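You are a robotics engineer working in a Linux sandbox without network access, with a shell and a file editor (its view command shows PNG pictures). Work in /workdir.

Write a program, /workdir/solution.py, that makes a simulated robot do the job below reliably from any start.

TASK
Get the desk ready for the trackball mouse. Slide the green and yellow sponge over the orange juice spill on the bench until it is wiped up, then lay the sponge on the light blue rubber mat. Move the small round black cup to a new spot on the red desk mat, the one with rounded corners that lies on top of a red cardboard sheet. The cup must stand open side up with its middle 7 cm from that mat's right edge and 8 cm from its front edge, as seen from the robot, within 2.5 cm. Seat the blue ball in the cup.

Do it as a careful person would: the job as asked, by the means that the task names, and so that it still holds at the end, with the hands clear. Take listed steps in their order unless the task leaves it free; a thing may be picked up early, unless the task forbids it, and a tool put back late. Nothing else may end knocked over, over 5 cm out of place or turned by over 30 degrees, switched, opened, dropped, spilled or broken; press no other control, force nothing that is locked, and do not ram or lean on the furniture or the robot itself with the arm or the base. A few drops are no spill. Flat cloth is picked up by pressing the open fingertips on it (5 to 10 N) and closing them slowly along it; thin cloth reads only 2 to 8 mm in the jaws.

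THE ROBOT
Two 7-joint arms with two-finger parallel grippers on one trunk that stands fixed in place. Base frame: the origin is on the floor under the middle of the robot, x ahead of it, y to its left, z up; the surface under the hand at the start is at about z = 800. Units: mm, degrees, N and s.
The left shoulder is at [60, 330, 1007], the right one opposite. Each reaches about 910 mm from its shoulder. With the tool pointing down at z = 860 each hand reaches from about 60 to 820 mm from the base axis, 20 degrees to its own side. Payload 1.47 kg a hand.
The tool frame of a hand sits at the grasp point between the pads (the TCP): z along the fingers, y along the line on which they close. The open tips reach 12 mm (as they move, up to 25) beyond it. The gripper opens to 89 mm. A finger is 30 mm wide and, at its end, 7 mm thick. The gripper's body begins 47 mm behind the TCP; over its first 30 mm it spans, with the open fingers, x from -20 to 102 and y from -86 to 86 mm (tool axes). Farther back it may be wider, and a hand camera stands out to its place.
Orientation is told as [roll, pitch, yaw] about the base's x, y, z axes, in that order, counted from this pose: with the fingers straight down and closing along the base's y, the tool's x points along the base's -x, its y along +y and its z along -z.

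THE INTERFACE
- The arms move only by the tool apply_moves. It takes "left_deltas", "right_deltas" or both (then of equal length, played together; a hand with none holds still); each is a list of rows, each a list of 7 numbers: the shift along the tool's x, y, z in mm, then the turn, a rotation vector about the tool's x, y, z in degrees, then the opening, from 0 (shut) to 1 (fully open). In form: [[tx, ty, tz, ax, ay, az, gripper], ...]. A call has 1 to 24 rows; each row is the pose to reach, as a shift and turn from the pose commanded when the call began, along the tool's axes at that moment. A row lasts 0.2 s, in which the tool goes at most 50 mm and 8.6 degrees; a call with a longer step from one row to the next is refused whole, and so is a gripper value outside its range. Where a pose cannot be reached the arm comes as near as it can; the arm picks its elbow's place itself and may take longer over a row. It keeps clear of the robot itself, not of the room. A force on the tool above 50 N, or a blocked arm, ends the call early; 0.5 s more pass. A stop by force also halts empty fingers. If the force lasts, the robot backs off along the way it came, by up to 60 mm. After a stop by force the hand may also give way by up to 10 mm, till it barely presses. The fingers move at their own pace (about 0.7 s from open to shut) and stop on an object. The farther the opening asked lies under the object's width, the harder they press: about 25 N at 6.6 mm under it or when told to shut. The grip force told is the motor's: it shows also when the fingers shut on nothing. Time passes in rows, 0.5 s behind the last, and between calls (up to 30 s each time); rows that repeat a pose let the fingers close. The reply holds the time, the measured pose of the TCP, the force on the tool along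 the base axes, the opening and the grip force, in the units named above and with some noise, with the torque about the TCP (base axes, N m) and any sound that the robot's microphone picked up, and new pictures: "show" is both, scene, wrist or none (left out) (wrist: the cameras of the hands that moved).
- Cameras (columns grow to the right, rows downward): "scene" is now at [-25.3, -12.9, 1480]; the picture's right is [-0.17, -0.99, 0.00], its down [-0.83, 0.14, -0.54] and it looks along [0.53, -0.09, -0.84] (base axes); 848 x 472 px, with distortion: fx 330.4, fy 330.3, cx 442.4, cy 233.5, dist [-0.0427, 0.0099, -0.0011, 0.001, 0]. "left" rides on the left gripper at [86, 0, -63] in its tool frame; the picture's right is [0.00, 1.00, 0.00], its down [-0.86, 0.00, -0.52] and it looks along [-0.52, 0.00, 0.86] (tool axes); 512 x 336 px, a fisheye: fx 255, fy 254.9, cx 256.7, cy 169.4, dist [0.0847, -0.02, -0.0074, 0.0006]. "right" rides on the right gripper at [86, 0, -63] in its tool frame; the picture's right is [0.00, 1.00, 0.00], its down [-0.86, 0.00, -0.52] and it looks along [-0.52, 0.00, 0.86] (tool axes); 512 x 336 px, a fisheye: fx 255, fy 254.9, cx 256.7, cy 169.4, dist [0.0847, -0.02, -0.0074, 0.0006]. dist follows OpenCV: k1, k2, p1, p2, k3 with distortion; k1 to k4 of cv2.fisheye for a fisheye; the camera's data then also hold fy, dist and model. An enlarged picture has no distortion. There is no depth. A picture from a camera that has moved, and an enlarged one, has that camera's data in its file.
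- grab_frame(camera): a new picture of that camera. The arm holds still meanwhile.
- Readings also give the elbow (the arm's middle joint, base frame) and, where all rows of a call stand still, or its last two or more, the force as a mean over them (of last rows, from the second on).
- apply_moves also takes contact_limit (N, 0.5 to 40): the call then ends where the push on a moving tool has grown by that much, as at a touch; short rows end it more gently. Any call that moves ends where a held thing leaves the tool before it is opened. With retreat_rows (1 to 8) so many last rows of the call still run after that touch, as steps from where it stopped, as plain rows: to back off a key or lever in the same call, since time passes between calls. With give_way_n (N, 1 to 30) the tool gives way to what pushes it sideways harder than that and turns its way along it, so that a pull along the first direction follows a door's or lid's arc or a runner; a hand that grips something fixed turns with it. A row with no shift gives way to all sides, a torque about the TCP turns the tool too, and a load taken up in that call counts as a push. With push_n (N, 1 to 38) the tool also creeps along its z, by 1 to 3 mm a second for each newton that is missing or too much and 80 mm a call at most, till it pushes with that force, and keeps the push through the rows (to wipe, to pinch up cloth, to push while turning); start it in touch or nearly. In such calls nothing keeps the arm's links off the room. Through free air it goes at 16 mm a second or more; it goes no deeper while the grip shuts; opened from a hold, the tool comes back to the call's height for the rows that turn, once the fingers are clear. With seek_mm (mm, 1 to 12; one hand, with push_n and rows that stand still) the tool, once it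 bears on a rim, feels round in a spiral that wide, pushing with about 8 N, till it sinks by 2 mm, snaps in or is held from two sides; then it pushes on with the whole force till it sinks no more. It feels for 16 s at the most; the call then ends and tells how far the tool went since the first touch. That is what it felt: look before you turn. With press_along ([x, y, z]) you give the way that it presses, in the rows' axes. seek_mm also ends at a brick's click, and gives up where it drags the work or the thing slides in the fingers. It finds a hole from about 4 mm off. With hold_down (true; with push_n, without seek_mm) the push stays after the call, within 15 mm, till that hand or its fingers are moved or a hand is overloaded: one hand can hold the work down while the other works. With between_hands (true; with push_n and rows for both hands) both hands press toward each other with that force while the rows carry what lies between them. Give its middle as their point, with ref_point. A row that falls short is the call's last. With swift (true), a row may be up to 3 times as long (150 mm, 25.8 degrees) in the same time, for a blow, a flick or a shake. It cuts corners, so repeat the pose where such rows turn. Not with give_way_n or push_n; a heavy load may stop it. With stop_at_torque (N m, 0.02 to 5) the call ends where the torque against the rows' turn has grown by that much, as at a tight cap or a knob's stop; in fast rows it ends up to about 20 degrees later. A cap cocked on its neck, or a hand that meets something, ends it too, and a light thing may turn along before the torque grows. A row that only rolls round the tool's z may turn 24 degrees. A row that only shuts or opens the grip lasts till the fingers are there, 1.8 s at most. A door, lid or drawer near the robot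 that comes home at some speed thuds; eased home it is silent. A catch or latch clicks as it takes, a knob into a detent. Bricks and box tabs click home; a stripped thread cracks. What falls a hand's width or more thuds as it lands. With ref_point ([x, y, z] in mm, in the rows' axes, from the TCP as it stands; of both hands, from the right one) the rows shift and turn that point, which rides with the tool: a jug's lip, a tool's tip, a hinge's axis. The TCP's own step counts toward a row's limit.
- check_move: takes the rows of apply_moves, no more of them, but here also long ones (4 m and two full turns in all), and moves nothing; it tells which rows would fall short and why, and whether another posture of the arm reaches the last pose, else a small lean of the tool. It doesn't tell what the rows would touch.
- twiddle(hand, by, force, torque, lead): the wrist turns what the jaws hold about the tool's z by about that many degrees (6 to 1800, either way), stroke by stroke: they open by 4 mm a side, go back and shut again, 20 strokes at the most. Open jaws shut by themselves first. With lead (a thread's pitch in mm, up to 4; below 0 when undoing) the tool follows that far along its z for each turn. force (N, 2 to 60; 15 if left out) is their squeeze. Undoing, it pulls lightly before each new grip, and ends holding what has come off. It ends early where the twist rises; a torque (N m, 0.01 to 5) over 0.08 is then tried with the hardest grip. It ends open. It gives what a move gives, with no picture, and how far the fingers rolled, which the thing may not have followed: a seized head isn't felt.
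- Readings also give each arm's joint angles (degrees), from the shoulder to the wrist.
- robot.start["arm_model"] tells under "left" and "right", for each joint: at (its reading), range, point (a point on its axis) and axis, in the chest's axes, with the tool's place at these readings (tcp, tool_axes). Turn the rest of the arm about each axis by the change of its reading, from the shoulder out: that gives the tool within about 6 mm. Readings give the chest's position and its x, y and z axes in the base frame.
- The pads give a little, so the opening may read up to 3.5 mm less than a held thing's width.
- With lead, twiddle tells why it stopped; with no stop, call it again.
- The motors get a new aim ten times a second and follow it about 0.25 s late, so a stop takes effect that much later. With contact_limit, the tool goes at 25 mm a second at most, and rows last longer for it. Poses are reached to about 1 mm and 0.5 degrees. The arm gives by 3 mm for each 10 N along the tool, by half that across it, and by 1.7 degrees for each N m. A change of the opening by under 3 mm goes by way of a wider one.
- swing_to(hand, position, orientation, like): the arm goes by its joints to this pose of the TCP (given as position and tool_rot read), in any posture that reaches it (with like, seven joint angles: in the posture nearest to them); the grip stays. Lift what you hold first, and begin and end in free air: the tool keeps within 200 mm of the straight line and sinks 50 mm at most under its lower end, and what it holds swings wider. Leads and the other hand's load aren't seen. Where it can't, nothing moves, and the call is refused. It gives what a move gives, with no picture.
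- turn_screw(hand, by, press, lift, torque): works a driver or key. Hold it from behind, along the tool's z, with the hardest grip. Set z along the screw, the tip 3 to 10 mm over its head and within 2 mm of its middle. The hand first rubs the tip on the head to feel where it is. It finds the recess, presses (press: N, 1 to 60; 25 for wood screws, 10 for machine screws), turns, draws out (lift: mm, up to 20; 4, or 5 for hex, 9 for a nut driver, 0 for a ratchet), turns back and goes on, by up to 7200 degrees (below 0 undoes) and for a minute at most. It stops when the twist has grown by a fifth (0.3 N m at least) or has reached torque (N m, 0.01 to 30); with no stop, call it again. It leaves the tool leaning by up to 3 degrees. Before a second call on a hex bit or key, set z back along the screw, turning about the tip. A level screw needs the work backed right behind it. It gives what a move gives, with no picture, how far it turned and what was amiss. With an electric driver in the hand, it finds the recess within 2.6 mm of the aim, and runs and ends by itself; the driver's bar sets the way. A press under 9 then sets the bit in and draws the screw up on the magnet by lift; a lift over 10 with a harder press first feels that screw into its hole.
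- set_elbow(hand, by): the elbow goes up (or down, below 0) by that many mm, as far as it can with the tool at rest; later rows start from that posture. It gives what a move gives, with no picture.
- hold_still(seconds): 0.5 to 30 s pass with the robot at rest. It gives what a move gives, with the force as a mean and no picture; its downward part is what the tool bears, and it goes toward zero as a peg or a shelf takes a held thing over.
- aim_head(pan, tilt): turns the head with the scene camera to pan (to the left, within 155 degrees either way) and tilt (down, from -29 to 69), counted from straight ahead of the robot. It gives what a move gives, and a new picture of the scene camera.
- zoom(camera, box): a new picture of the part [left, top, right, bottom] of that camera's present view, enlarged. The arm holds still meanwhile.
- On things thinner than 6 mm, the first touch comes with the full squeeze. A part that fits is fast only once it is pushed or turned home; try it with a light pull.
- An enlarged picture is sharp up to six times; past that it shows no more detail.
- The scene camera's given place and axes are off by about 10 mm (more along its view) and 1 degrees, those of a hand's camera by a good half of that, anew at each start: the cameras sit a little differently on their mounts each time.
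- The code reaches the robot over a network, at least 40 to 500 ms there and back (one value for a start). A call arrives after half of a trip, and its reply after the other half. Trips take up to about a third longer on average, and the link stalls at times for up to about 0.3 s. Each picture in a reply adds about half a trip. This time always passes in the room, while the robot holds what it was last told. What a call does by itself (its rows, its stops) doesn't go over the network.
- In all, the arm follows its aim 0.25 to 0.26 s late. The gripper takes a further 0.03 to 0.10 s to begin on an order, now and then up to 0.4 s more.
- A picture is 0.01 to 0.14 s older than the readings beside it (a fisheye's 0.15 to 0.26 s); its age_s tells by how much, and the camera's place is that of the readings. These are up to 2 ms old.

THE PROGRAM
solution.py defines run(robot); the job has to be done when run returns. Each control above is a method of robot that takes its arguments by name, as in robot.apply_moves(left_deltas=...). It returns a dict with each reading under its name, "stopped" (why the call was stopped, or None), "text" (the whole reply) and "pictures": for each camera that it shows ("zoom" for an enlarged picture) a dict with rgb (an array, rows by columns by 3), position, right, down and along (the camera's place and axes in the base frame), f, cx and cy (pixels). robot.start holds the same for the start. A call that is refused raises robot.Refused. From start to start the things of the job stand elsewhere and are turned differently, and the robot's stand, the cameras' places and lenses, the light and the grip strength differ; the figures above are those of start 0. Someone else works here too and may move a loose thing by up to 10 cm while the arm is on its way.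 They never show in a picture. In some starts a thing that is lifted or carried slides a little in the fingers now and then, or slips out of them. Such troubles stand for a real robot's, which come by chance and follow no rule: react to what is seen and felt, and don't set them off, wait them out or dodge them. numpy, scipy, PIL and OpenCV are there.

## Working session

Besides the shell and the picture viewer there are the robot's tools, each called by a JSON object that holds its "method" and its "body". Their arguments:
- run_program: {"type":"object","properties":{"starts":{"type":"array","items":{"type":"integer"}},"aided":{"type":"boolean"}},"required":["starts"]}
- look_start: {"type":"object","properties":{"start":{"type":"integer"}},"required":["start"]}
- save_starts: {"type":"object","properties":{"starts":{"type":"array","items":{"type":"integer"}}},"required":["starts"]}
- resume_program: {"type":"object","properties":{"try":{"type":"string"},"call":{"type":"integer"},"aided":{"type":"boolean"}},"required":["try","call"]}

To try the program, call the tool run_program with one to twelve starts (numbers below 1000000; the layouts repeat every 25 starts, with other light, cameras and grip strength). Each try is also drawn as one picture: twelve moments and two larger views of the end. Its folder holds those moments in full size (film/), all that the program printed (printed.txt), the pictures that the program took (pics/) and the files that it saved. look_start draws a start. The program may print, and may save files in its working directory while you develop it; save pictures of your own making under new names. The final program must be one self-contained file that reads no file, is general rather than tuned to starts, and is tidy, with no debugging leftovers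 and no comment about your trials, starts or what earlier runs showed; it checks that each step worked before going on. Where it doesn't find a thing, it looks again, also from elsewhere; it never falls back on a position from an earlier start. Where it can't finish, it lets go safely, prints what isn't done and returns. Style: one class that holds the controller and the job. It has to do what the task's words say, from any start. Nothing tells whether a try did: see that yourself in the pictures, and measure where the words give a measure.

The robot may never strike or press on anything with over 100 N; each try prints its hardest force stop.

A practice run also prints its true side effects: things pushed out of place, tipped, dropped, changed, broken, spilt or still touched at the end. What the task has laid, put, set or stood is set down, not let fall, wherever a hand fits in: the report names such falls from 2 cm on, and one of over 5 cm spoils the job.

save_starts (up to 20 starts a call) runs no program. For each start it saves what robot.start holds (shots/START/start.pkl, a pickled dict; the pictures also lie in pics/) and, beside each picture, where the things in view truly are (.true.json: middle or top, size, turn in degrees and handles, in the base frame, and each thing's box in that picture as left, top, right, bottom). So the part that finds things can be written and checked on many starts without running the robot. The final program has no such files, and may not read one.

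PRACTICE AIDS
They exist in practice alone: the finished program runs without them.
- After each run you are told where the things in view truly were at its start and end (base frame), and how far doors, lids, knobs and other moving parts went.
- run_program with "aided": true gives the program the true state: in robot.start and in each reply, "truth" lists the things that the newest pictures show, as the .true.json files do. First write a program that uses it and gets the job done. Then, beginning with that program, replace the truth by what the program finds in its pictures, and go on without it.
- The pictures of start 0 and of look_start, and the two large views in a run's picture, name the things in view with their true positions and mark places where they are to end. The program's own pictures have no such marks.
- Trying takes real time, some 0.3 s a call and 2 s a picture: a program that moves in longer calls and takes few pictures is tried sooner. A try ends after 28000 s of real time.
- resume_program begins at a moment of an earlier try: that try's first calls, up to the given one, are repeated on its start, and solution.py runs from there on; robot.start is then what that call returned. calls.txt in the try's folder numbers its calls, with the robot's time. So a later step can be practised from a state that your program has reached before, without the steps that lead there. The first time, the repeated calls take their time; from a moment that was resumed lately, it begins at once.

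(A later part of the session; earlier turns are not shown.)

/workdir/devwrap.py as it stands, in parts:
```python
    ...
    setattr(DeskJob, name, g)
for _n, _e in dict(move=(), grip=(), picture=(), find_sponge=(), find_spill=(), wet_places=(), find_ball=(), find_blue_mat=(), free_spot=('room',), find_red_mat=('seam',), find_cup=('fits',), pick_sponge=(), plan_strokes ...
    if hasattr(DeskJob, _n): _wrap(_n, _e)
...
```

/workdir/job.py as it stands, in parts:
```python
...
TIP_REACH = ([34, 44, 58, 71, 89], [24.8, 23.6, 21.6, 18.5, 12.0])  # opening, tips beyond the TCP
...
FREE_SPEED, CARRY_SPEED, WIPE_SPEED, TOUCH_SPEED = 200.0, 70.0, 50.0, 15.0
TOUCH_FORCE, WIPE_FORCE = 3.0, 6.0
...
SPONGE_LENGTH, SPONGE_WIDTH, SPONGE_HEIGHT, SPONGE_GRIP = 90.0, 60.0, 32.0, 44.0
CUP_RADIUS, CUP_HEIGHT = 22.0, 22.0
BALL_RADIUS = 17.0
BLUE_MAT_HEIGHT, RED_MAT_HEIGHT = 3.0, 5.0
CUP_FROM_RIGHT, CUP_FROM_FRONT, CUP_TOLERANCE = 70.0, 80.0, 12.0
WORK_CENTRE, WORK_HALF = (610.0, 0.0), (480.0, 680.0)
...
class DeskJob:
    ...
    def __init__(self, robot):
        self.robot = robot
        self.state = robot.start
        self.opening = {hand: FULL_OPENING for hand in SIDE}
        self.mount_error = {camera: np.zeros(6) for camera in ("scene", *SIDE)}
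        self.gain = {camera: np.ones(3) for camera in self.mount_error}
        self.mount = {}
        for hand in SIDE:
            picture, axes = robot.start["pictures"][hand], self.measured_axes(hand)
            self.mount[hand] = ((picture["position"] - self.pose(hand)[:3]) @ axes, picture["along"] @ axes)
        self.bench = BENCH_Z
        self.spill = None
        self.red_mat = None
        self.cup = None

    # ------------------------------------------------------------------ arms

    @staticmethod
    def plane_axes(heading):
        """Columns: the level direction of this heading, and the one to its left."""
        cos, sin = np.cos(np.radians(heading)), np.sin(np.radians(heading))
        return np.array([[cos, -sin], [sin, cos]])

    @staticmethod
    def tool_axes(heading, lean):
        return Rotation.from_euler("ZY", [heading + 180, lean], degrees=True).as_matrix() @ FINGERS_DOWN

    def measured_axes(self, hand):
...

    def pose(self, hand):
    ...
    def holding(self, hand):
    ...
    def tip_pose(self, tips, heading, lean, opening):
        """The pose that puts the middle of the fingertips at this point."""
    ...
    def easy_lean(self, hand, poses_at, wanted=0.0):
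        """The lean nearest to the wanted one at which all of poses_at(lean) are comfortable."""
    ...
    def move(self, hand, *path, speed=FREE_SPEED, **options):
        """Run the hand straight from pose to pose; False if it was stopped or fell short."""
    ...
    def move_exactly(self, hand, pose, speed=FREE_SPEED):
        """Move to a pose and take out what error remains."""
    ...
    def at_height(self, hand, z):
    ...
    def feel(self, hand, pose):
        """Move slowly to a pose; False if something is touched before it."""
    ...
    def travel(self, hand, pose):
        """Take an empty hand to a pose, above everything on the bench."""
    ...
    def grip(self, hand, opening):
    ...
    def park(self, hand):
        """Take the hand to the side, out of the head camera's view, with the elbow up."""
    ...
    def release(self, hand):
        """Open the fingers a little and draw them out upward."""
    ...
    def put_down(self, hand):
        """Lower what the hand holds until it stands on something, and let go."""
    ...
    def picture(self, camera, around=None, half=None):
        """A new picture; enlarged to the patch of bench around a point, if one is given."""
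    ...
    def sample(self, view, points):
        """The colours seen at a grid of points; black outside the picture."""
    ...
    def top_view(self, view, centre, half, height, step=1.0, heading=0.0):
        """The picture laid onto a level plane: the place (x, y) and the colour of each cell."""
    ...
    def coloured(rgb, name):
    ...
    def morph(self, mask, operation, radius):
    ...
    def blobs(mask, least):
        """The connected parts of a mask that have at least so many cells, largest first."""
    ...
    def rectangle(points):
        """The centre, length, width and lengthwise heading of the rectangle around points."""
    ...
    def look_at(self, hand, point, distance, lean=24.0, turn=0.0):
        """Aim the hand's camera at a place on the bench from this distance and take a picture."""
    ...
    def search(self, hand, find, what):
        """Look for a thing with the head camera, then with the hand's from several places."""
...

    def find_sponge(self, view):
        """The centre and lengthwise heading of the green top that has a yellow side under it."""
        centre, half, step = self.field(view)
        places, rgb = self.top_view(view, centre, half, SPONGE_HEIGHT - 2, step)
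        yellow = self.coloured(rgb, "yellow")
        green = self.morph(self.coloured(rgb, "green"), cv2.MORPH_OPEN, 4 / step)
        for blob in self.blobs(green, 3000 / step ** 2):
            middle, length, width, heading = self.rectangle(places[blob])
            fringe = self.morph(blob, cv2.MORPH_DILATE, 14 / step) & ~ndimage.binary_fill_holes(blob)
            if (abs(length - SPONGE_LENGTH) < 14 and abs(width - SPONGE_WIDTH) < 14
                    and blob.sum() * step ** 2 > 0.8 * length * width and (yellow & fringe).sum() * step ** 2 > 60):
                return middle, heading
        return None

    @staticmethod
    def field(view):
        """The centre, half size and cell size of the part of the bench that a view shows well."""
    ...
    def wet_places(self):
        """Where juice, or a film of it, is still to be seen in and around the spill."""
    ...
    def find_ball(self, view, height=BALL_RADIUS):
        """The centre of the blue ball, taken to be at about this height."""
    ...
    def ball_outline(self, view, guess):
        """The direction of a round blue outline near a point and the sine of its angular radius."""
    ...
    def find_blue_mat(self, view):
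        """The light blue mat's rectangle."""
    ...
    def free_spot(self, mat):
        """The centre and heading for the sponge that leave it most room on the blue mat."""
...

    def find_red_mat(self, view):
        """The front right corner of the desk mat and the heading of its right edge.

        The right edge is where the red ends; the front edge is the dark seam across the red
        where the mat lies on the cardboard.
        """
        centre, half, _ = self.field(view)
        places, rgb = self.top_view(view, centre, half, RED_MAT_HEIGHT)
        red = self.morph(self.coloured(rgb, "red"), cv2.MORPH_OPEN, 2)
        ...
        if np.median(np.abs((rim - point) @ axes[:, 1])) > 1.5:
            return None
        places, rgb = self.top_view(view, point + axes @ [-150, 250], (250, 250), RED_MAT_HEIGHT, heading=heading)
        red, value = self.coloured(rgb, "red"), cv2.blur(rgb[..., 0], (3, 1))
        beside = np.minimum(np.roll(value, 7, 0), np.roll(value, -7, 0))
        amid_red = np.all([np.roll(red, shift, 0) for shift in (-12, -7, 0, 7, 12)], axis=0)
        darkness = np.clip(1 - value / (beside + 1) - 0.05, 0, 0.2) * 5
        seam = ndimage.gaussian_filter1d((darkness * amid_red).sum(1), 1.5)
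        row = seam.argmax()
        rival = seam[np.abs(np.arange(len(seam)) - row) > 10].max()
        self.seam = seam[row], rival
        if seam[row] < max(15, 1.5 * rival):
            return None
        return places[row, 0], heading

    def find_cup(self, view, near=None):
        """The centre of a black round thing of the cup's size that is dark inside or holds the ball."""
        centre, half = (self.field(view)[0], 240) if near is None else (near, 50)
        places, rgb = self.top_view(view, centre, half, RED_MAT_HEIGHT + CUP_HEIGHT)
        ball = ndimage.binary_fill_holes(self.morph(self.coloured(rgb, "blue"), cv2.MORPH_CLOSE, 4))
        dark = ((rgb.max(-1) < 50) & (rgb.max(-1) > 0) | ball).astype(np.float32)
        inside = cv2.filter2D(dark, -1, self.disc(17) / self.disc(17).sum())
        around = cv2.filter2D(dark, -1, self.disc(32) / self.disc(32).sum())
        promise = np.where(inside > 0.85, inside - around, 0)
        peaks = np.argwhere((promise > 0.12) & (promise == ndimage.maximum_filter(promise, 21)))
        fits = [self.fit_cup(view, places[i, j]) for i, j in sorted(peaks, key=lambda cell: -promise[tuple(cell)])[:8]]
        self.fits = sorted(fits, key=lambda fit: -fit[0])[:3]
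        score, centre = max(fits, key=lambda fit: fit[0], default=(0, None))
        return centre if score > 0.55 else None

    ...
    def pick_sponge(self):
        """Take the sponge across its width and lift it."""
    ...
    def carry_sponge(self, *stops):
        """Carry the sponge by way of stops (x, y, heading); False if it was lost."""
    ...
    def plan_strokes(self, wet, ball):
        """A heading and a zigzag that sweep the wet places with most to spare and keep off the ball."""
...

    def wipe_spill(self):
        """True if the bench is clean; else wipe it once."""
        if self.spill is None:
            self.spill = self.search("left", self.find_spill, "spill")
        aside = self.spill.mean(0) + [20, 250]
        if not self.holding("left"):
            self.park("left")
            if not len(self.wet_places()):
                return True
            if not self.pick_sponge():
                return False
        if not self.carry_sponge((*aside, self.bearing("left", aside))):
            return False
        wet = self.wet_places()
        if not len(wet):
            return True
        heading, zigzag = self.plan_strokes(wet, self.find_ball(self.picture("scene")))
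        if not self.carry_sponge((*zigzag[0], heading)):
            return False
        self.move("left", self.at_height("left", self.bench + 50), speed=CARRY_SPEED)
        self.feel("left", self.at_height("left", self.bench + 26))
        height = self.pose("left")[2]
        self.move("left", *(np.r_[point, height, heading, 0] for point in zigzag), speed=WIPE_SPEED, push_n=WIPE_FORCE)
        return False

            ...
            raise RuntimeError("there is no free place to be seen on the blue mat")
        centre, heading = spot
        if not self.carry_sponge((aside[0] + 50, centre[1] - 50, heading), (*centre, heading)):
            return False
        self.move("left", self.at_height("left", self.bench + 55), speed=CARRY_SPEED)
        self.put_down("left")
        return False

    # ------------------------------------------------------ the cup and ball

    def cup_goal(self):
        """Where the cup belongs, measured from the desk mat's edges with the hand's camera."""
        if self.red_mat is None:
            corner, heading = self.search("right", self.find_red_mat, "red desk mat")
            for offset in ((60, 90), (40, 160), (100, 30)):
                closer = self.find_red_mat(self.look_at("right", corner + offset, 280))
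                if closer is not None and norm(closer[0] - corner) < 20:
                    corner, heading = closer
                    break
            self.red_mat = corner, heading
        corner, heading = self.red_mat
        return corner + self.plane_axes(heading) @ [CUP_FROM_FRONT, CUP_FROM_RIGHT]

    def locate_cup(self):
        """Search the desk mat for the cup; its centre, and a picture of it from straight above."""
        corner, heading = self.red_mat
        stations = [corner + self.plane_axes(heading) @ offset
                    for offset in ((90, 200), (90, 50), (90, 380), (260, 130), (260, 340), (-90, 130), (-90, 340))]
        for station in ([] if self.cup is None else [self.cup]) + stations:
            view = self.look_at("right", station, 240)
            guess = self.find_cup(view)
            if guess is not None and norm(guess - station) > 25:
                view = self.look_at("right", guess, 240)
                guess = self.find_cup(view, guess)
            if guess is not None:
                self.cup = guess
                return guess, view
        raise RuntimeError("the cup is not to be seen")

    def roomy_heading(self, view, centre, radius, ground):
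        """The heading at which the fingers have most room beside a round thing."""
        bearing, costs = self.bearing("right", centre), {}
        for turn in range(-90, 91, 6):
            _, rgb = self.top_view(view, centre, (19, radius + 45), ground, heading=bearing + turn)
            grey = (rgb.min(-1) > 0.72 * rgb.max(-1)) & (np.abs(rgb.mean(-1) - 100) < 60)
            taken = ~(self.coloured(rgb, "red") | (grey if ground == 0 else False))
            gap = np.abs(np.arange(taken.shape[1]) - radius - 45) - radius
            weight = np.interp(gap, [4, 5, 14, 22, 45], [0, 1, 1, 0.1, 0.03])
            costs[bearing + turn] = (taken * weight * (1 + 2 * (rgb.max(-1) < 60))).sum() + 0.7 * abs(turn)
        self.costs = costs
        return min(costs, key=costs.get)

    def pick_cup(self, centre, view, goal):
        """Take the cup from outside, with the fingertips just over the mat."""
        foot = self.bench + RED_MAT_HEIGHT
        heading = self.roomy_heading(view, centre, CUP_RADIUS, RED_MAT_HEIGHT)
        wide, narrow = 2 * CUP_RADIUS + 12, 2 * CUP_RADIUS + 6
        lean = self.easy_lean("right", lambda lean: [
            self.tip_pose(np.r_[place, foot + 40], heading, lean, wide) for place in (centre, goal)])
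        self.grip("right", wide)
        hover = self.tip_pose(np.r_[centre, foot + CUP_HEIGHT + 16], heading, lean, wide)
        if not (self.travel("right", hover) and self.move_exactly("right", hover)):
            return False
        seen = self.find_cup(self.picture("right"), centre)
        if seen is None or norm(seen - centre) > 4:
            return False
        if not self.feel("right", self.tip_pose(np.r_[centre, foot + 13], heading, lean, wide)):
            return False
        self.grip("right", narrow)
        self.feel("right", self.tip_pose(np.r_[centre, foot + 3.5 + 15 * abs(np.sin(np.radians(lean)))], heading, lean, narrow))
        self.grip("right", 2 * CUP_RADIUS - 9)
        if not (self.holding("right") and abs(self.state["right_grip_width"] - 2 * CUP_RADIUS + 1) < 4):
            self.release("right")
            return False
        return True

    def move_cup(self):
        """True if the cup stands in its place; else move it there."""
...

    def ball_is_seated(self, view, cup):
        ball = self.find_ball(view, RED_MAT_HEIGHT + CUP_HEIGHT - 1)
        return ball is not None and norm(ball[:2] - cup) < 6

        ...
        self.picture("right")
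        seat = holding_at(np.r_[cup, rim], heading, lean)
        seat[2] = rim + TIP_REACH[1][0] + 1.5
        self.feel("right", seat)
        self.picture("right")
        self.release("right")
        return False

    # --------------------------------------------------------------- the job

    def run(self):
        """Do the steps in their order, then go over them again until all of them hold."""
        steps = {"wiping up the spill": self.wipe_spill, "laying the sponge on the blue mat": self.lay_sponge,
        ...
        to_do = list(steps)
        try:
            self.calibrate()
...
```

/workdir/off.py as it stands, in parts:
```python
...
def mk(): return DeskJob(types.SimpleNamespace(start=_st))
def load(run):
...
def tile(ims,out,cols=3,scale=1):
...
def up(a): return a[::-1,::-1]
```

View /workdir/tmp/a.png

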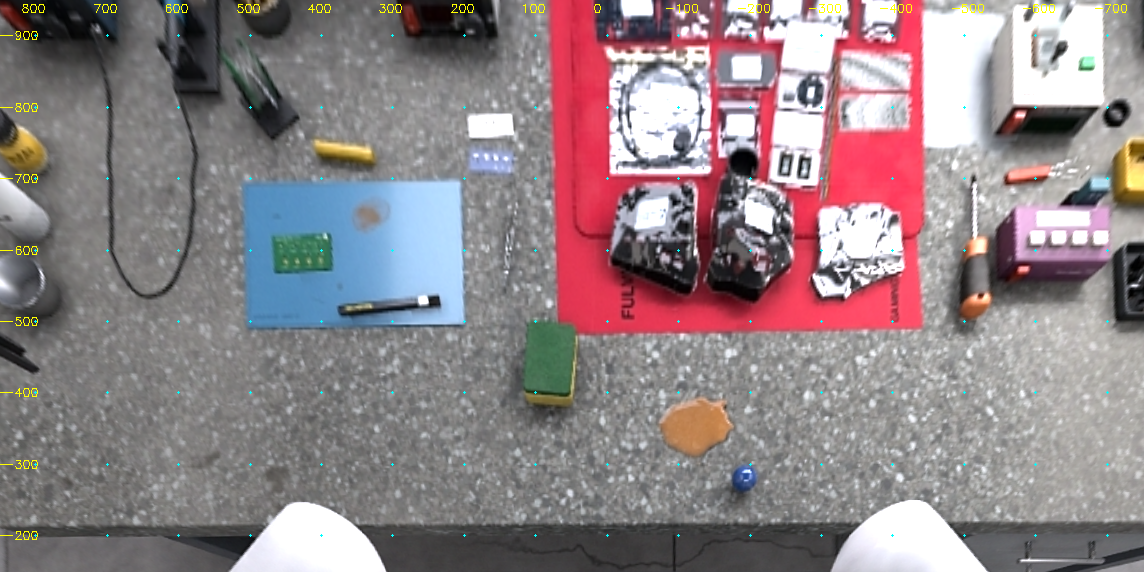

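View /workdir/tmp/b.png

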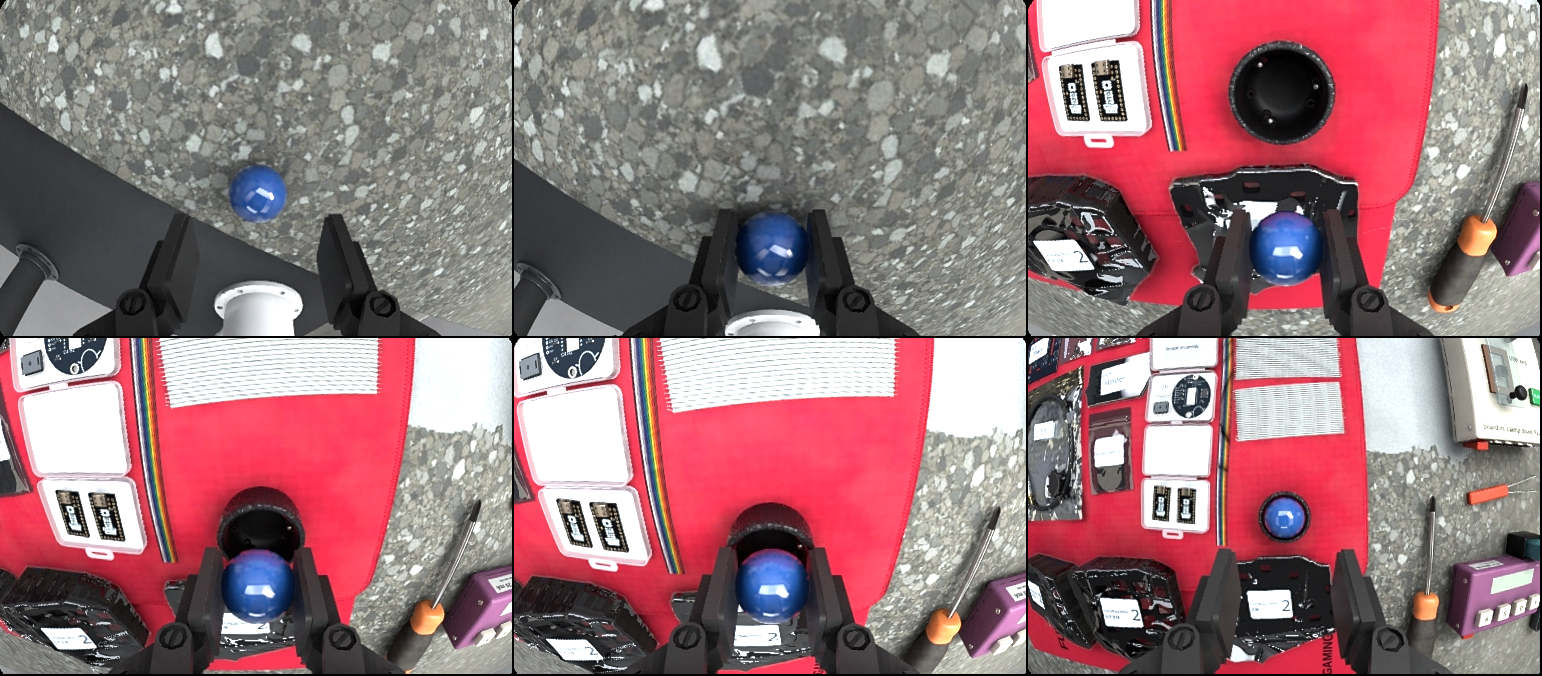

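```bash
cd /workdir && cat > tmp/a.py <<'E'
import sys; sys.path.insert(0,'/workdir')
from off import *
import geo
V=load(6); j=mk()
def outline(self,view,guess):
    angles=np.linspace(0,2*np.pi,90,endpoint=False)
    outward=np.c_[np.cos(angles),np.sin(angles)]
    radii=np.arange(12,23,0.1)
    for _ in range(3):
        distance=norm(guess-view['origin']); ray=(guess-view['origin'])/distance
        across=np.cross(ray,view['axes'][:,1]); across=np.array([across,np.cross(ray,across)])/norm(across)
        rgb=self.sample(view,guess+(outward[:,None]*radii[:,None])@across)
        sig=max(0.4,0.7*distance/view['f'])/0.1
        l=np.log(rgb+10)
        g=ndimage.gaussian_filter1d(l,sig,axis=1,order=1)
        blue=ndimage.gaussian_filter1d((rgb[...,2]-rgb[...,0])/(rgb.max(-1)+10),sig,axis=1,order=1)
        s=-blue
        edge=outward*radii[s.argmax(1),None]
        c=least_squares(lambda c:norm(edge-c[:2],axis=1)-c[2],[0,0,17],loss='cauchy',f_scale=0.3)
        p=guess+c.x[:2]@across
        sine=c.x[2]/np.hypot(c.x[2],distance)
        guess=view['origin']+(p-view['origin'])/norm(p-view['origin'])*17/sine
    return guess,np.mean(np.abs(c.fun)<0.5)
for k in (35,36,37,38,39,40,41,51):
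    v=V[k]; j.state=v['state']; p=j.pose('right'); ax=j.measured_axes('right')
    g={35:[272,-186,817],36:[272,-186,817],41:[691,-366,826],51:[691,-366,826]}.get(k,p[:3]+ax@[0,0,15])
    r,q=outline(j,v,np.array(g,float))
    print(k,r,(r-p[:3])@ax,q, norm(r-v['origin']))
E
python3 tmp/a.py
```

```text
35 [ 270.4 -187.8  809.8] [-26.5  -0.8 112.9] 0.9888888888888889 206.0453442450946
36 [ 269.4 -188.5  811.1] [-4.   0.2 62.6] 0.9555555555555556 151.89851468958392
37 [ 269.1 -189.2  811.5] [-5.2  0.6 20.7] 0.6777777777777778 121.32321811363111
38 [ 631.6 -364.9  846.6] [-3.5  0.6 19.7] 0.8222222222222222 119.75328827216772
39 [ 684.4 -364.8  843. ] [-4.7  0.7 20.7] 0.5555555555555556 120.76043694991517
40 [ 682.1 -366.7  832.3] [-6.8  0.5 21.4] 0.6555555555555556 123.08836726338119
41 [ 691.7 -366.6  831.9] [-27.7  -0.7 112.3] 0.5444444444444444 206.50099443645428
51 [ 691.5 -366.6  827.4] [-26.9  -0.7 118.5] 0.4222222222222222 210.88459966186898
```

```bash
cd /workdir && cat > tmp/a.py <<'E'
import sys; sys.path.insert(0,'/workdir')
from off import *
import geo
V=load(6); j=mk()
v=V[30]; c=np.array([693.5,-185.7])
h=j.roomy_heading(v,c,22,5)
print({round(k):round(x) for k,x in j.costs.items()})
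pl,rgb=j.top_view(v,c,(90,90),5,0.3)
im=np.ascontiguousarray(np.clip(up(rgb)*1.4,0,255).astype(np.uint8))
for hd,col in ((h,(0,255,0)),(0,(255,255,0))):
  for s in (-1,1):
    q=np.array([[-15,25*s],[15,25*s],[15,32*s],[-15,32*s]])@j.plane_axes(hd).T
    cv2.polylines(im,[np.round(300-q[:,::-1]/0.3).astype(np.int32)],True,col,1)
tile([im,cv2.resize(V[31]['raw']*1.5,None,fx=1.5,fy=1.5)],'tmp/a.png',2)
E
python3 tmp/a.py
```

```text
{-77: 1308, -71: 1163, -65: 1014, -59: 852, -53: 694, -47: 567, -41: 421, -35: 327, -29: 254, -23: 170, -17: 159, -11: 156, -5: 153, 1: 149, 7: 155, 13: 143, 19: 118, 25: 102, 31: 158, 37: 236, 43: 345, 49: 479, 55: 638, 61: 796, 67: 971, 73: 1130, 79: 1272, 85: 1373, 91: 1391, 97: 1393, 103: 1308}
```

View /workdir/tmp/a.png

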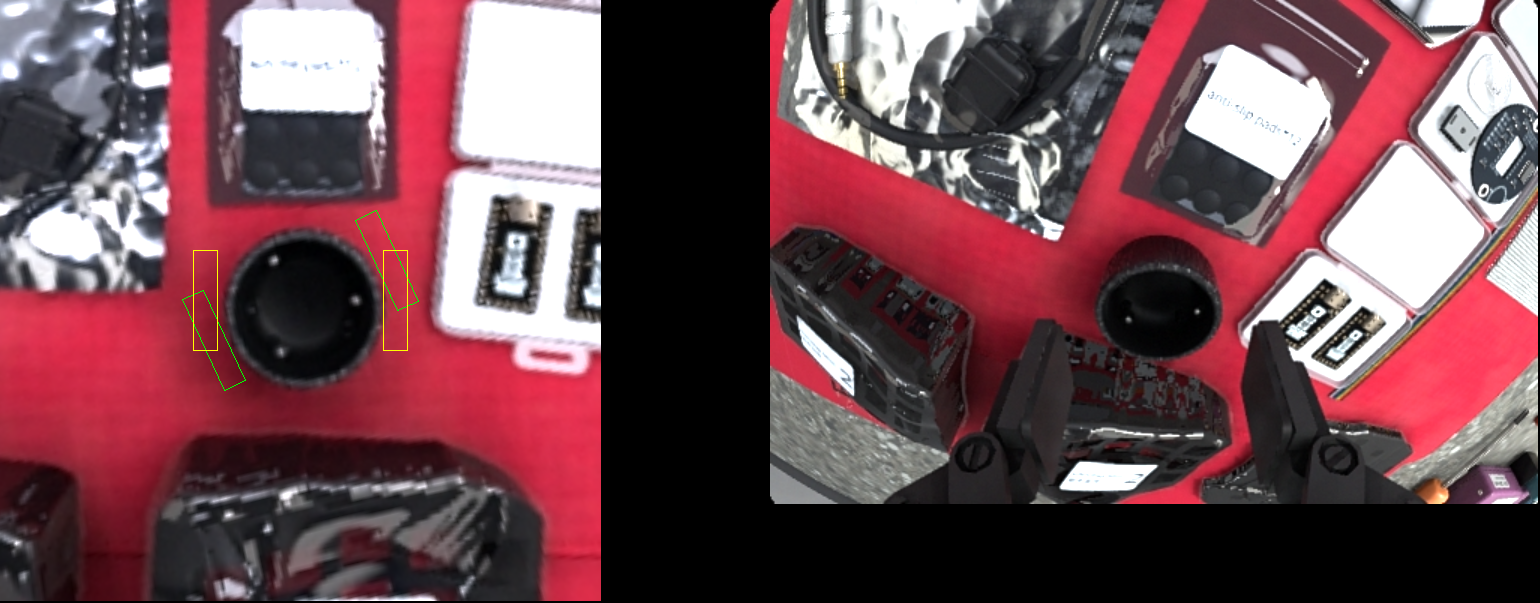

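```bash
cd /workdir && cp job.py tmp/job_006.py && python3 - <<'E'
s=open('job.py').read()
def rep(a,b,n=1):
    global s
    assert s.count(a)==n,(s.count(a),a)
    s=s.replace(a,b)
def between(a,b,new):
    global s
    i=s.index(a); k=s.index(b,i)
    s=s[:i]+new+s[k:]

rep("        self.spill = None\n","        self.spill = None\n        self.blue_mat = None\n")
rep("CUP_TOLERANCE = 70.0, 80.0, 12.0","CUP_TOLERANCE = 70.0, 80.0, 14.0")

between("    def find_sponge(self, view):","    @staticmethod\n    def field",'''    def find_sponge(self, view):
        """The centre and lengthwise heading of the green top that has a yellow side under it."""
        centre, half, step = self.field(view)
        places, rgb = self.top_view(view, centre, half, SPONGE_HEIGHT - 2, step)
        yellow, green = self.coloured(rgb, "yellow"), self.coloured(rgb, "green")
        hue = cv2.cvtColor(cv2.GaussianBlur(rgb, (0, 0), 2 / step), cv2.COLOR_RGB2HSV)[..., 0]
        for bluest in (360, 147, 144, 141, 138):  # narrower hues part it from other green things
            for blob in self.blobs(self.morph(green & (hue < bluest), cv2.MORPH_OPEN, 4 / step), 3000 / step ** 2):
                middle, length, width, heading = self.rectangle(places[blob])
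                fringe = self.morph(blob, cv2.MORPH_DILATE, 14 / step) & ~ndimage.binary_fill_holes(blob)
                if (abs(length - SPONGE_LENGTH) < 14 and abs(width - SPONGE_WIDTH) < 14
                        and blob.sum() * step ** 2 > 0.8 * length * width and (yellow & fringe).sum() * step ** 2 > 60):
                    return middle, heading
        return None

''')

rep("    def find_red_mat(self, view):","    def find_red_mat(self, view, near=None):")
rep("""        row = seam.argmax()
""","""        if near is not None:
            seam[np.abs((places[:, 0] - near) @ axes[:, 0]) > 25] = 0
        row = seam.argmax()
""")
rep("if seam[row] < max(15, 1.5 * rival):","if seam[row] < max(10, 1.5 * rival):")
rep("def find_cup(self, view, near=None):","def find_cup(self, view, near=None, least=0.45):")
rep("return centre if score > 0.55 else None","return centre if score > least else None")

between("    def wipe_spill(self):","    # ------------------------------------------------------ the cup and ball",'''    def carry_aside(self):
        """Carry the sponge to where the arm hides neither the spill nor the blue mat."""
        place = self.blue_mat[0] + [-230, 110]
        return self.carry_sponge((*place, self.bearing("left", place)))

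    def wipe_spill(self):
        """True if the bench is clean; else wipe it once."""
        if self.spill is None:
            self.spill = self.search("left", self.find_spill, "spill")
            self.blue_mat = self.search("left", self.find_blue_mat, "blue mat")
        if not self.holding("left"):
            sponge, _ = self.search("left", self.find_sponge, "sponge")
            self.park("left")
            if norm(self.spill - sponge, axis=1).min() > SPONGE_LENGTH and not len(self.wet_places()):
                return True
            if not self.pick_sponge():
                return False
        if not self.carry_aside():
            return False
        wet = self.wet_places()
        if not len(wet):
            return True
        heading, zigzag = self.plan_strokes(wet, self.find_ball(self.picture("scene")))
        if not self.carry_sponge((*zigzag[0], heading)):
            return False
        self.move("left", self.at_height("left", self.bench + 55), speed=CARRY_SPEED)
        self.feel("left", self.at_height("left", self.bench + 26))
        height = self.pose("left")[2]
        if not 30 < height - self.bench < 46:  # the sponge has shifted too far in the fingers
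            self.release("left")
            return False
        self.move("left", *(np.r_[point, height, heading, 0] for point in zigzag), speed=WIPE_SPEED, push_n=WIPE_FORCE)
        return False

    def lay_sponge(self):
        """True if the sponge lies on the blue mat; else lay it there."""
        if not self.holding("left"):
            centre, heading = self.search("left", self.find_sponge, "sponge")
            self.blue_mat = self.search("left", self.find_blue_mat, "blue mat")
            middle, length, width, mat_heading = self.blue_mat
            corners = np.array(list(itertools.product((-0.5, 0.5), repeat=2))) * [SPONGE_LENGTH, SPONGE_WIDTH]
            corners = (centre + corners @ self.plane_axes(heading).T - middle) @ self.plane_axes(mat_heading)
            if np.all(np.abs(corners) < [length / 2, width / 2]):
                return True
            if not self.pick_sponge():
                return False
        if not self.carry_aside():
            return False
        mat = self.find_blue_mat(self.picture("scene"))
        spot = None if mat is None else self.free_spot(mat)
        if spot is None:
            raise RuntimeError("there is no free place to be seen on the blue mat")
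        centre, heading = spot
        if not self.carry_sponge((self.pose("left")[0], centre[1], heading), (*centre, heading)):
            return False
        self.move("left", self.at_height("left", self.bench + 58), speed=CARRY_SPEED)
        self.put_down("left")
        return False

''')

between("    def cup_goal(self):","    def pick_cup(self",'''    def cup_goal(self):
        """Where the cup belongs, measured from the desk mat's edges with the hand's camera."""
        if self.red_mat is None:
            corner, heading = self.search("right", self.find_red_mat, "red desk mat")
            for offset in ((30, 70), (0, 140), (60, 20)):
                closer = self.find_red_mat(self.look_at("right", corner + offset, 280, lean=52), corner)
                if closer is not None and norm(closer[0] - corner) < 20:
                    corner, heading = closer
                    break
            self.red_mat = corner, heading
        corner, heading = self.red_mat
        return corner + self.plane_axes(heading) @ [CUP_FROM_FRONT, CUP_FROM_RIGHT]

    def locate_cup(self):
        """Search the desk mat for the cup; its centre, and a picture of it from straight above."""
        corner, heading = self.red_mat
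        stations = [corner + self.plane_axes(heading) @ offset
                    for offset in ((90, 200), (90, 50), (90, 380), (260, 130), (260, 340), (-90, 130), (-90, 340))]
        for station in ([] if self.cup is None else [self.cup]) + stations:
            view = self.look_at("right", station, 240)
            guess = self.find_cup(view)
            if guess is None:
                continue
            if norm(guess - station) > 25:
                view = self.look_at("right", guess, 240)
            guess = self.find_cup(view, guess, least=0.62)
            if guess is not None:
                self.cup = guess
                return guess, view
        raise RuntimeError("the cup is not to be seen")

    def roomy_heading(self, view, centre, radius, ground):
        """The heading at which the fingers have most room beside a round thing."""
        half, bearing = 90, self.bearing("right", centre)
        places, rgb = self.top_view(view, centre, half, ground)
        free = self.coloured(rgb, "red") | (norm(places - centre, axis=-1) < radius + 6)
        if ground == 0:
            free |= (rgb.min(-1) > 0.72 * rgb.max(-1)) & (np.abs(rgb.mean(-1) - 100) < 55)
        free = self.morph(free, cv2.MORPH_CLOSE, 2 if ground else 5)
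        room = ndimage.distance_transform_edt(free) - ndimage.distance_transform_edt(~free)
        fingers = np.array(list(itertools.product(range(-15, 16, 5), (-radius - 10, radius + 10))))

        def merit(heading):
            cells = np.round(half + fingers @ self.plane_axes(heading).T).astype(int)
            return min(room[tuple(cells.T)].min(), 25) - abs(heading - bearing) / 15

        return max(bearing + np.arange(-90, 91, 3), key=merit)

''')
rep('seen = self.find_cup(self.picture("right"), centre)\n','seen = self.find_cup(self.picture("right"), centre, least=0.35)\n')

between("    def ball_is_seated(self","    # --------------------------------------------------------------- the job",'''    def locate_ball(self):
        """The ball's centre where two lines of sight meet, and a picture of it from straight above."""
        centre = self.search("right", self.find_ball, "ball")
        for _ in range(5):
            views = [self.look_at("right", centre, 220, lean) for lean in (-6, 24)]
            seen = [self.find_ball(view) for view in views]
            if any(point is None for point in seen):
                break
            rays = [point - view["origin"] for point, view in zip(seen, views)]
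            reaches = np.linalg.lstsq(np.c_[rays[0], -rays[1]], views[1]["origin"] - views[0]["origin"], rcond=None)[0]
            ends = [view["origin"] + reach * ray for view, reach, ray in zip(views, reaches, rays)]
            height, centre = ends[1][2] - self.bench, seen[1]
            self.triangle = ends
            if norm(ends[0] - ends[1]) < 3 and height > BALL_RADIUS - 4:
                return (seen[1] if height < BALL_RADIUS + 3 else ends[1]), views[1]
        return None, None

    def pick_ball(self):
        """Take the ball a little under its middle; its centre, or None."""
        centre, view = self.locate_ball()
        if centre is None:
            return None
        height = centre[2] - self.bench
        heading = self.roomy_heading(view, centre[:2], BALL_RADIUS, height - BALL_RADIUS)
        lean = self.easy_lean("right", lambda lean: [self.tip_pose(centre, heading, lean, 2 * BALL_RADIUS)])
        along = self.tool_axes(heading, lean)[:, 2]
        grasp = self.tip_pose(centre + (10 - 15 * norm(along[:2])) * along, heading, lean, 2 * BALL_RADIUS)
        hover = grasp + [0, 0, 42, 0, 0]
        self.grip("right", 2 * BALL_RADIUS + 22)
        if not (self.travel("right", hover) and self.move_exactly("right", hover)):
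            return None
        seen = self.find_ball(self.picture("right"), height)
        if seen is None or norm(seen - centre) > 4 or not self.feel("right", grasp):
            return None
        self.grip("right", 2 * BALL_RADIUS - 9)
        if not (self.holding("right") and abs(self.state["right_grip_width"] - 2 * BALL_RADIUS + 1) < 4):
            self.release("right")
            return None
        return centre

    def held_ball(self, view, offset):
        """Where the ball is in the tool's frame, given that it slides along the fingers only."""
        position, axes = self.pose("right")[:3], self.measured_axes("right")
        outline = self.ball_outline(view, position + axes @ offset)
        if outline is None:
            return offset
        origin, ray = (view["origin"] - position) @ axes, outline[0] @ axes
        self.held = origin + ray * BALL_RADIUS / outline[1]
        return np.array([offset[0], 0, origin[2] + ray[2] * (offset[0] - origin[0]) / ray[0]])

    def seat_ball(self):
        """True if the ball sits in the cup, and the cup in its place; else work toward that."""
        if not self.move_cup():
            return False
        cup, rim = self.cup, self.bench + RED_MAT_HEIGHT + CUP_HEIGHT
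        ball = self.find_ball(self.picture("right"), RED_MAT_HEIGHT + CUP_HEIGHT - 1)
        if ball is not None and norm(ball[:2] - cup) < 6:
            return True
        home = self.pick_ball()
        if home is None:
            return False
        grasp = self.pose("right")
        offset = self.held_ball(self.picture("right"), (home - grasp[:3]) @ self.measured_axes("right"))

        def holding_at(place, z, heading, lean):
            return np.r_[np.r_[place, z] - self.tool_axes(heading, lean) @ offset, heading, lean]

        heading, height = self.bearing("right", cup), rim + BALL_RADIUS + 8
        lean = self.easy_lean("right", lambda lean: [holding_at(cup, height, heading, lean)])
        way = [holding_at(home[:2], max(height, home[2] + 15), *grasp[3:]),
               holding_at([min(home[0], cup[0] - 220), cup[1]], height, heading, grasp[4]),
               holding_at(cup - [60, 0], height, heading, lean)]
        if self.move("right", way[0], speed=CARRY_SPEED / 2) and self.move("right", *way[1:], speed=CARRY_SPEED):
            view = self.picture("right")
            cup, offset = self.find_cup(view, cup), self.held_ball(view, offset)
            if cup is None or norm(cup - self.cup_goal()) > CUP_TOLERANCE:
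                self.move("right", *way[1::-1], speed=CARRY_SPEED)
            elif self.move_exactly("right", holding_at(cup, height, heading, lean), speed=CARRY_SPEED):
                self.picture("right")
                self.feel("right", self.at_height("right", rim + TIP_REACH[1][0] + 1.5))
                self.picture("right")
                self.release("right")
                return False
        self.put_down("right")
        return False

''')
open('job.py','w').write(s)
d=open('devwrap.py').read()
d=d.replace("seat_ball=('offset',)","seat_ball=(), held_ball=('held',), locate_ball=('triangle',)")
open('devwrap.py','w').write(d)
E
cat > tmp/a.py <<'E'
import sys; sys.path.insert(0,'/workdir')
from off import *
V=load(6); j=mk()
for k in (11,12,18,19,20,21,22,23,43): print(k,j.find_sponge(V[k]))
print(j.roomy_heading(V[30],np.array([693.5,-185.7]),22,5), j.roomy_heading(V[35],np.array([272.4,-186.5]),17,0))
for k in (26,27,28): print(j.find_red_mat(V[k],np.array([613,-437])),j.seam)
E
python3 tmp/a.py; cat job.py devwrap.py > solution.py
```

```text
11 (array([429.9,  78.5]), 174.80557250976562)
12 (array([429.5,  79.2]), 175.42607879638672)
18 (array([533., 428.]), 90.0)
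19 None
20 (array([529.7, 427.6]), 91.33221983909607)
21 None
22 None
23 (array([522.9, 424.3]), 90.0)
43 (array([531.7, 427.9]), 91.97493386268616)
0.8320178818253083 34.043434548730275
(array([ 615.2, -443.7]), np.float32(-4.867932e-06)) (np.float32(16.883081), np.float32(0.63806665))
(array([ 615.5, -442.2]), np.float32(-6.999423e-07)) (np.float32(20.455536), np.float32(0.13444845))
None (np.float32(5.377691), np.float32(0.18513066))
```

{"method": "run_program", "body": {"starts": [1,2,3,4,5,6,7,8,9,10,11,12]}}

```text
start 1: the program ran to its end; ended at 227 s after 131 calls; force stops 0; side effects: none; picture: runs/007_start1/film.png
truly, at the start (base frame, mm): sponge middle [423.0, 134.0, 816.0]; silicone mat middle [581.0, 368.0, 801.0], turned -95.0 degrees; trackball cup middle [694.0, -186.0, 816.0], turned -90.0 degrees; red desk mat top [825.0, -200.0, 805.0], turned -90.0 degrees; trackball middle [324.0, -283.0, 817.0], turned -107.0 degrees; trackball cup top [694.0, -186.0, 808.0], turned -90.0 degrees; leg middle [592.0, 133.0, 804.0], turned to -0.0 degrees (shut 0.0, open 4.0); pair of tweezers middle [600.0, 138.0, 804.0], turned -6.0 degrees; board brush middle [501.0, 326.0, 807.0], turned -90.0 degrees; wrapped left keyboard case middle [594.0, -64.0, 827.0], turned -90.0 degrees; led board middle [720.0, 160.0, 802.0], turned -95.0 degrees; wrapped right keyboard case middle [588.0, -196.0, 828.0], turned -90.0 degrees; led board middle [770.0, 160.0, 802.0], turned -86.0 degrees; wrapped base plate middle [590.0, -348.0, 809.0], turned -90.0 degrees; green row board middle [588.0, 438.0, 805.0], turned -93.0 degrees; solder wire dispenser middle [728.0, 380.0, 807.0], turned 82.0 degrees
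truly, at the end (base frame, mm): sponge middle [584.0, 271.0, 819.0]; silicone mat middle [581.0, 368.0, 801.0], turned -95.0 degrees; trackball cup middle [697.0, -378.0, 816.0], turned -90.0 degrees; red desk mat top [825.0, -200.0, 805.0], turned -90.0 degrees; trackball middle [697.0, -378.0, 826.0], turned -117.0 degrees; trackball cup top [697.0, -378.0, 808.0], turned -90.0 degrees; key tester switch middle [550.0, -562.0, 821.0], turned to -12.0 degrees (shut -12.0, open 12.0); test key a middle [576.0, -568.0, 844.0], slid to -0.0 (shut 0.0, open 4.0); test key s middle [576.0, -596.0, 844.0], slid to -0.0 (shut 0.0, open 4.0); test key d middle [576.0, -624.0, 844.0], slid to -0.0 (shut 0.0, open 4.0); test key f middle [576.0, -652.0, 844.0], slid to -0.0 (shut 0.0, open 4.0); brown key switch middle [519.0, -753.0, 812.0], turned 88.0 degrees; brown key switch middle [533.0, -732.0, 812.0], turned -84.0 degrees; key tester middle [603.0, -610.0, 819.0], turned -90.0 degrees; cross screwdriver middle [600.0, -510.0, 815.0], turned -2.0 degrees; board brush middle [501.0, 326.0, 807.0], turned -90.0 degrees
truly, parts that move: leg turns from 0 (shut) to 4 (open) degrees: -0 at the start, -0 to -0 on the way, -0 at the end; key tester switch turns from -12 (shut) to 12 (open) degrees: -12 at the start, -12 to -12 on the way, -12 at the end; test key a slides from 0 (shut) to 4 (open) mm: -0 at the start, -0 to -0 on the way, -0 at the end; test key s slides from 0 (shut) to 4 (open) mm: -0 at the start, -0 to -0 on the way, -0 at the end; test key d slides from 0 (shut) to 4 (open) mm: -0 at the start, -0 to -0 on the way, -0 at the end; test key f slides from 0 (shut) to 4 (open) mm: -0 at the start, -0 to -0 on the way, -0 at the end; cable turns from -55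 (shut) to 55 (open) degrees: 0 at the start, 0 to 0 on the way, 0 at the end; cable turns from -55 (shut) to 55 (open) degrees: 0 at the start, 0 to 0 on the way, 0 at the end
_cup -> [694.5,-375.1] fits=((0.91,[694.5,-375.1]),(0.91,[694.5,-375.1]),(0.90,[694.5,-375.1]))
171 v28 find_cup -> [694.5,-375.1] fits=((0.91,[694.5,-375.1]),(0.91,[694.5,-375.1]),(0.91,[694.5,-375.1]))
171 v28 move_cup -> True 
171 v29 find_ball -> None 
174 v30 find_ball -> [325.3,-282.4,817.] 
181 v32 find_ball -> [325.1,-282.9,817.] 
181 v32 find_ball -> [324.9,-282.7,817.] 
181 v32 locate_ball -> ([324.9,-282.7,817.],view) triangle=([324.8,-282.9,816.6],[324.7,-282.7,816.6])
181 v32 roomy_heading -> 10.12 
   183 grip right 56.00 -> None at [318.8,-282.4,928.8,10.3,13.7] F[0.6, 0.7, 0.4] w55.7 g0.1 
186 v33 find_ball -> [325.2,-282.6,817.] 
   190 move right [324.9,-282.7,831.8,10.1,0.] -> True at [325.9,-282.9,831.9,10.4,-0.1] F[-0.2, -0.4, 0.0] w55.7 g0.1 
   192 grip right 25.00 -> None at [325.9,-283.5,832.1,10.4,0.4] F[0.4, 0.7, -0.7] w33.5 g21.9 
192 v33 pick_ball -> [324.9,-282.7,817.] 
192 v34 held_ball -> [-1.,0.,15.9] held=[-6.4,-0.,21.1]
203 v35 find_cup -> [694.5,-375.1] fits=((0.80,[694.5,-375.1]),(0.34,[631.,-344.6]),(0.28,[657.5,-382.6]))
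203 v35 held_ball -> [-1.,0.,16.2] held=[-4.5,-0.3,19.6]
   210 move right [695.2,-375.4,853.3,-4.1,-0.1] -> True at [695.1,-375.9,854.1,-4.1,-0.1] F[0.3, -0.5, 0.8] w33.5 g21.5 
   212 grip right 45.50 -> None at [695.1,-375.8,854.5,-4.1,-0.1] F[0.0, -0.3, -0.2] w45.3 g0.0 
214 v37 seat_ball -> False 
216 v38 find_cup -> [697.8,-377.6] fits=((0.98,[697.8,-377.6]),(0.50,[626.8,-230.6]),(0.28,[627.3,-383.1]))
216 v38 find_cup -> [697.8,-377.6] fits=((0.98,[697.8,-377.6]))
216 v38 move_cup -> True 
216 v39 find_ball -> [698.5,-378.3,826.] 
216 v39 seat_ball -> True 
216 v40 find_sponge -> ([583.7,272.9],175.24) 
216 v41 wet_places -> [] 
216 v41 wipe_spill -> True 
216 v42 find_sponge -> ([583.3,272.7],175.91) 
216 v43 find_blue_mat -> ([579.9,368.4],303.59,205.11,85.40) 
216 v43 lay_sponge -> True 
221 v44 find_cup -> [697.8,-377.5] fits=((0.96,[697.8,-377.5]),(0.48,[626.8,-231.]),(0.30,[648.3,-354.5]))
221 v44 find_cup -> [697.8,-377.5] fits=((0.96,[697.8,-377.5]))
221 v44 move_cup -> True 
223 v45 find_cup -> [697.8,-377.5] fits=((0.96,[697.8,-377.5]),(0.96,[697.3,-378.]),(0.48,[626.8,-231.]))
223 v45 find_cup -> [697.8,-377.5] fits=((0.96,[697.8,-377.5]),(0.96,[697.3,-378.]))
223 v45 move_cup -> True 
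223 v46 find_ball -> [698.1,-378.7,826.] 
223 v46 seat_ball -> True 
All done.
{'scene': '[8.4,-1.8,-5.7,0.2,0.,-0.9]', 'left': '[2.3,1.3,5.1,0.2,-0.,0.]', 'right': '[0.7,0.7,-11.,-0.7,0.3,0.]'} cpu 4

start 2: the program ran to its end; ended at 207 s after 128 calls; force stops 0; side effects: none; picture: runs/007_start2/film.png
truly, at the start (base frame, mm): sponge middle [331.0, 236.0, 816.0]; silicone mat middle [590.0, 450.0, 801.0], turned -89.0 degrees; trackball cup middle [694.0, -86.0, 816.0], turned -90.0 degrees; red desk mat top [825.0, -100.0, 805.0], turned -90.0 degrees; trackball middle [256.0, -216.0, 817.0], turned 165.0 degrees; wrapped right keyboard case middle [588.0, -97.0, 828.0], turned -90.0 degrees; wrapped base plate middle [590.0, -248.0, 809.0], turned -90.0 degrees; wrapped left keyboard case middle [594.0, 36.0, 827.0], turned -90.0 degrees; leg middle [592.0, 233.0, 804.0], turned to -0.0 degrees (shut 0.0, open 4.0); pair of tweezers middle [600.0, 237.0, 804.0], turned -6.0 degrees; board brush middle [515.0, 400.0, 807.0], turned -84.0 degrees; cable middle [679.0, -205.0, 805.0], turned to 0.0 degrees (shut -55.0, open 55.0); controller box middle [703.0, -161.0, 810.0], turned -96.0 degrees; controller board middle [705.0, -174.0, 813.0], turned -97.0 degrees; controller board middle [708.0, -148.0, 813.0], turned -100.0 degrees; cable middle [708.0, -207.0, 805.0], turned to 0.0 degrees (shut -55.0, open 55.0)
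truly, at the end (base frame, mm): sponge middle [604.0, 358.0, 819.0]; silicone mat middle [590.0, 450.0, 801.0], turned -89.0 degrees; trackball cup middle [694.0, -273.0, 816.0], turned -90.0 degrees; red desk mat top [825.0, -100.0, 805.0], turned -90.0 degrees; trackball middle [694.0, -273.0, 826.0], turned 170.0 degrees; trackball cup top [694.0, -273.0, 808.0], turned -90.0 degrees; stem middle [511.0, -653.0, 808.0], slid to -0.0 (shut 0.0, open 4.0); brown key switch middle [519.0, -653.0, 812.0], turned 88.0 degrees; brown key switch middle [532.0, -632.0, 812.0], turned -84.0 degrees; test key f middle [576.0, -552.0, 844.0], slid to -0.0 (shut 0.0, open 4.0); test key d middle [576.0, -524.0, 844.0], slid to -0.0 (shut 0.0, open 4.0); brown key switch middle [540.0, -654.0, 812.0], turned 115.0 degrees; stem middle [532.0, -678.0, 808.0], slid to -0.0 (shut 0.0, open 4.0); key tester switch middle [549.0, -462.0, 821.0], turned to -12.0 degrees (shut -12.0, open 12.0); test key s middle [576.0, -496.0, 844.0], slid to -0.0 (shut 0.0, open 4.0); brown key switch middle [534.0, -686.0, 812.0], turned -75.0 degrees
truly, parts that move: leg turns from 0 (shut) to 4 (open) degrees: -0 at the start, -0 to -0 on the way, -0 at the end; cable turns from -55 (shut) to 55 (open) degrees: 0 at the start, 0 to 0 on the way, 0 at the end; cable turns from -55 (shut) to 55 (open) degrees: 0 at the start, 0 to 0 on the way, 0 at the end; test key f slides from 0 (shut) to 4 (open) mm: -0 at the start, -0 to -0 on the way, -0 at the end; test key d slides from 0 (shut) to 4 (open) mm: -0 at the start, -0 to -0 on the way, -0 at the end; key tester switch turns from -12 (shut) to 12 (open) degrees: -12 at the start, -12 to -12 on the way, -12 at the end; test key s slides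 from 0 (shut) to 4 (open) mm: -0 at the start, -0 to -0 on the way, -0 at the end; test key a slides from 0 (shut) to 4 (open) mm: -0 at the start, -0 to -0 on the way, -0 at the end
 -> True 
158 v28 find_cup -> [693.,-272.9] fits=((0.92,[693.,-272.9]),(0.44,[623.,-131.9]),(0.42,[595.,-289.9]))
158 v28 find_cup -> [693.,-272.9] fits=((0.92,[693.,-272.9]),(0.92,[693.,-272.9]),(0.92,[693.,-272.9]))
158 v28 move_cup -> True 
158 v29 find_ball -> None 
160 v30 find_ball -> [256.6,-216.,817.] 
166 v32 find_ball -> [256.,-215.7,817.] 
166 v32 find_ball -> [255.4,-215.4,817.] 
166 v32 locate_ball -> ([255.4,-215.4,817.],view) triangle=([255.3,-216.2,816.],[255.,-215.7,816.])
166 v32 roomy_heading -> 0.39 
   168 grip right 56.00 -> None at [260.1,-213.3,927.8,29.9,10.] F[0.6, -0.7, 0.0] w55.7 g0.1 
171 v33 find_ball -> [255.8,-215.6,817.] 
   175 move right [256.5,-215.4,832.8,0.4,-4.] -> True at [255.7,-214.9,832.8,0.5,-4.] F[-0.3, -0.5, 0.2] w55.7 g0.1 
   177 grip right 25.00 -> None at [255.7,-214.9,832.9,0.5,-4.] F[-0.1, 0.0, 0.5] w33.6 g27.1 
177 v33 pick_ball -> [255.4,-215.4,817.] 
177 v34 held_ball -> [0.8,0.,16.8] held=[-3.7,-0.1,20.9]
187 v35 find_cup -> [693.5,-272.4] fits=((0.97,[693.5,-272.4]),(0.97,[693.5,-272.4]),(0.97,[693.5,-272.4]))
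187 v35 held_ball -> [0.8,0.,16.8] held=[-3.6,0.2,20.7]
   191 move right [693.4,-272.7,853.3,5.1,0.2] -> True at [692.2,-273.4,854.1,4.9,0.3] F[-0.6, 0.1, 0.3] w33.6 g27.5 
   193 grip right 45.60 -> None at [692.2,-272.7,854.,4.9,0.3] F[-0.4, 0.2, 0.0] w45.9 g0.1 
195 v37 seat_ball -> False 
197 v38 find_cup -> [692.5,-272.] fits=((0.93,[692.5,-272.]),(0.43,[594.5,-289.]),(0.43,[622.5,-131.5]))
197 v38 find_cup -> [692.5,-272.] fits=((0.93,[692.5,-272.]),(0.93,[692.5,-272.]))
197 v38 move_cup -> True 
197 v39 find_ball -> [692.6,-273.5,826.] 
197 v39 seat_ball -> True 
197 v40 find_sponge -> ([605.,361.],180.00) 
197 v41 wet_places -> [] 
197 v41 wipe_spill -> True 
197 v42 find_sponge -> ([605.,361.],180.00) 
197 v43 find_blue_mat -> ([591.3,451.9],306.97,207.72,90.82) 
197 v43 lay_sponge -> True 
201 v44 find_cup -> [692.7,-272.2] fits=((0.98,[692.7,-272.2]),(0.43,[595.7,-289.2]),(0.43,[623.2,-131.2]))
201 v44 find_cup -> [692.7,-272.2] fits=((0.98,[692.7,-272.2]))
201 v44 move_cup -> True 
203 v45 find_cup -> [692.2,-271.9] fits=((0.92,[692.2,-271.9]),(0.42,[595.2,-288.9]),(0.38,[558.7,-364.4]))
203 v45 find_cup -> [692.2,-271.9] fits=((0.91,[692.2,-271.9]))
203 v45 move_cup -> True 
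203 v46 find_ball -> [693.3,-273.4,826.] 
203 v46 seat_ball -> True 
All done.
{'scene': '[1.,5.3,17.2,-0.2,-0.9,-0.3]', 'left': '[-4.7,-3.8,-7.5,-0.2,0.3,-0.8]', 'right': '[-1.9,-0.9,-1.5,0.4,0.8,0.]'} cpu 4

start 3: the program ran to its end; ended at 211 s after 129 calls; force stops 0; side effects: none; picture: runs/007_start3/film.png
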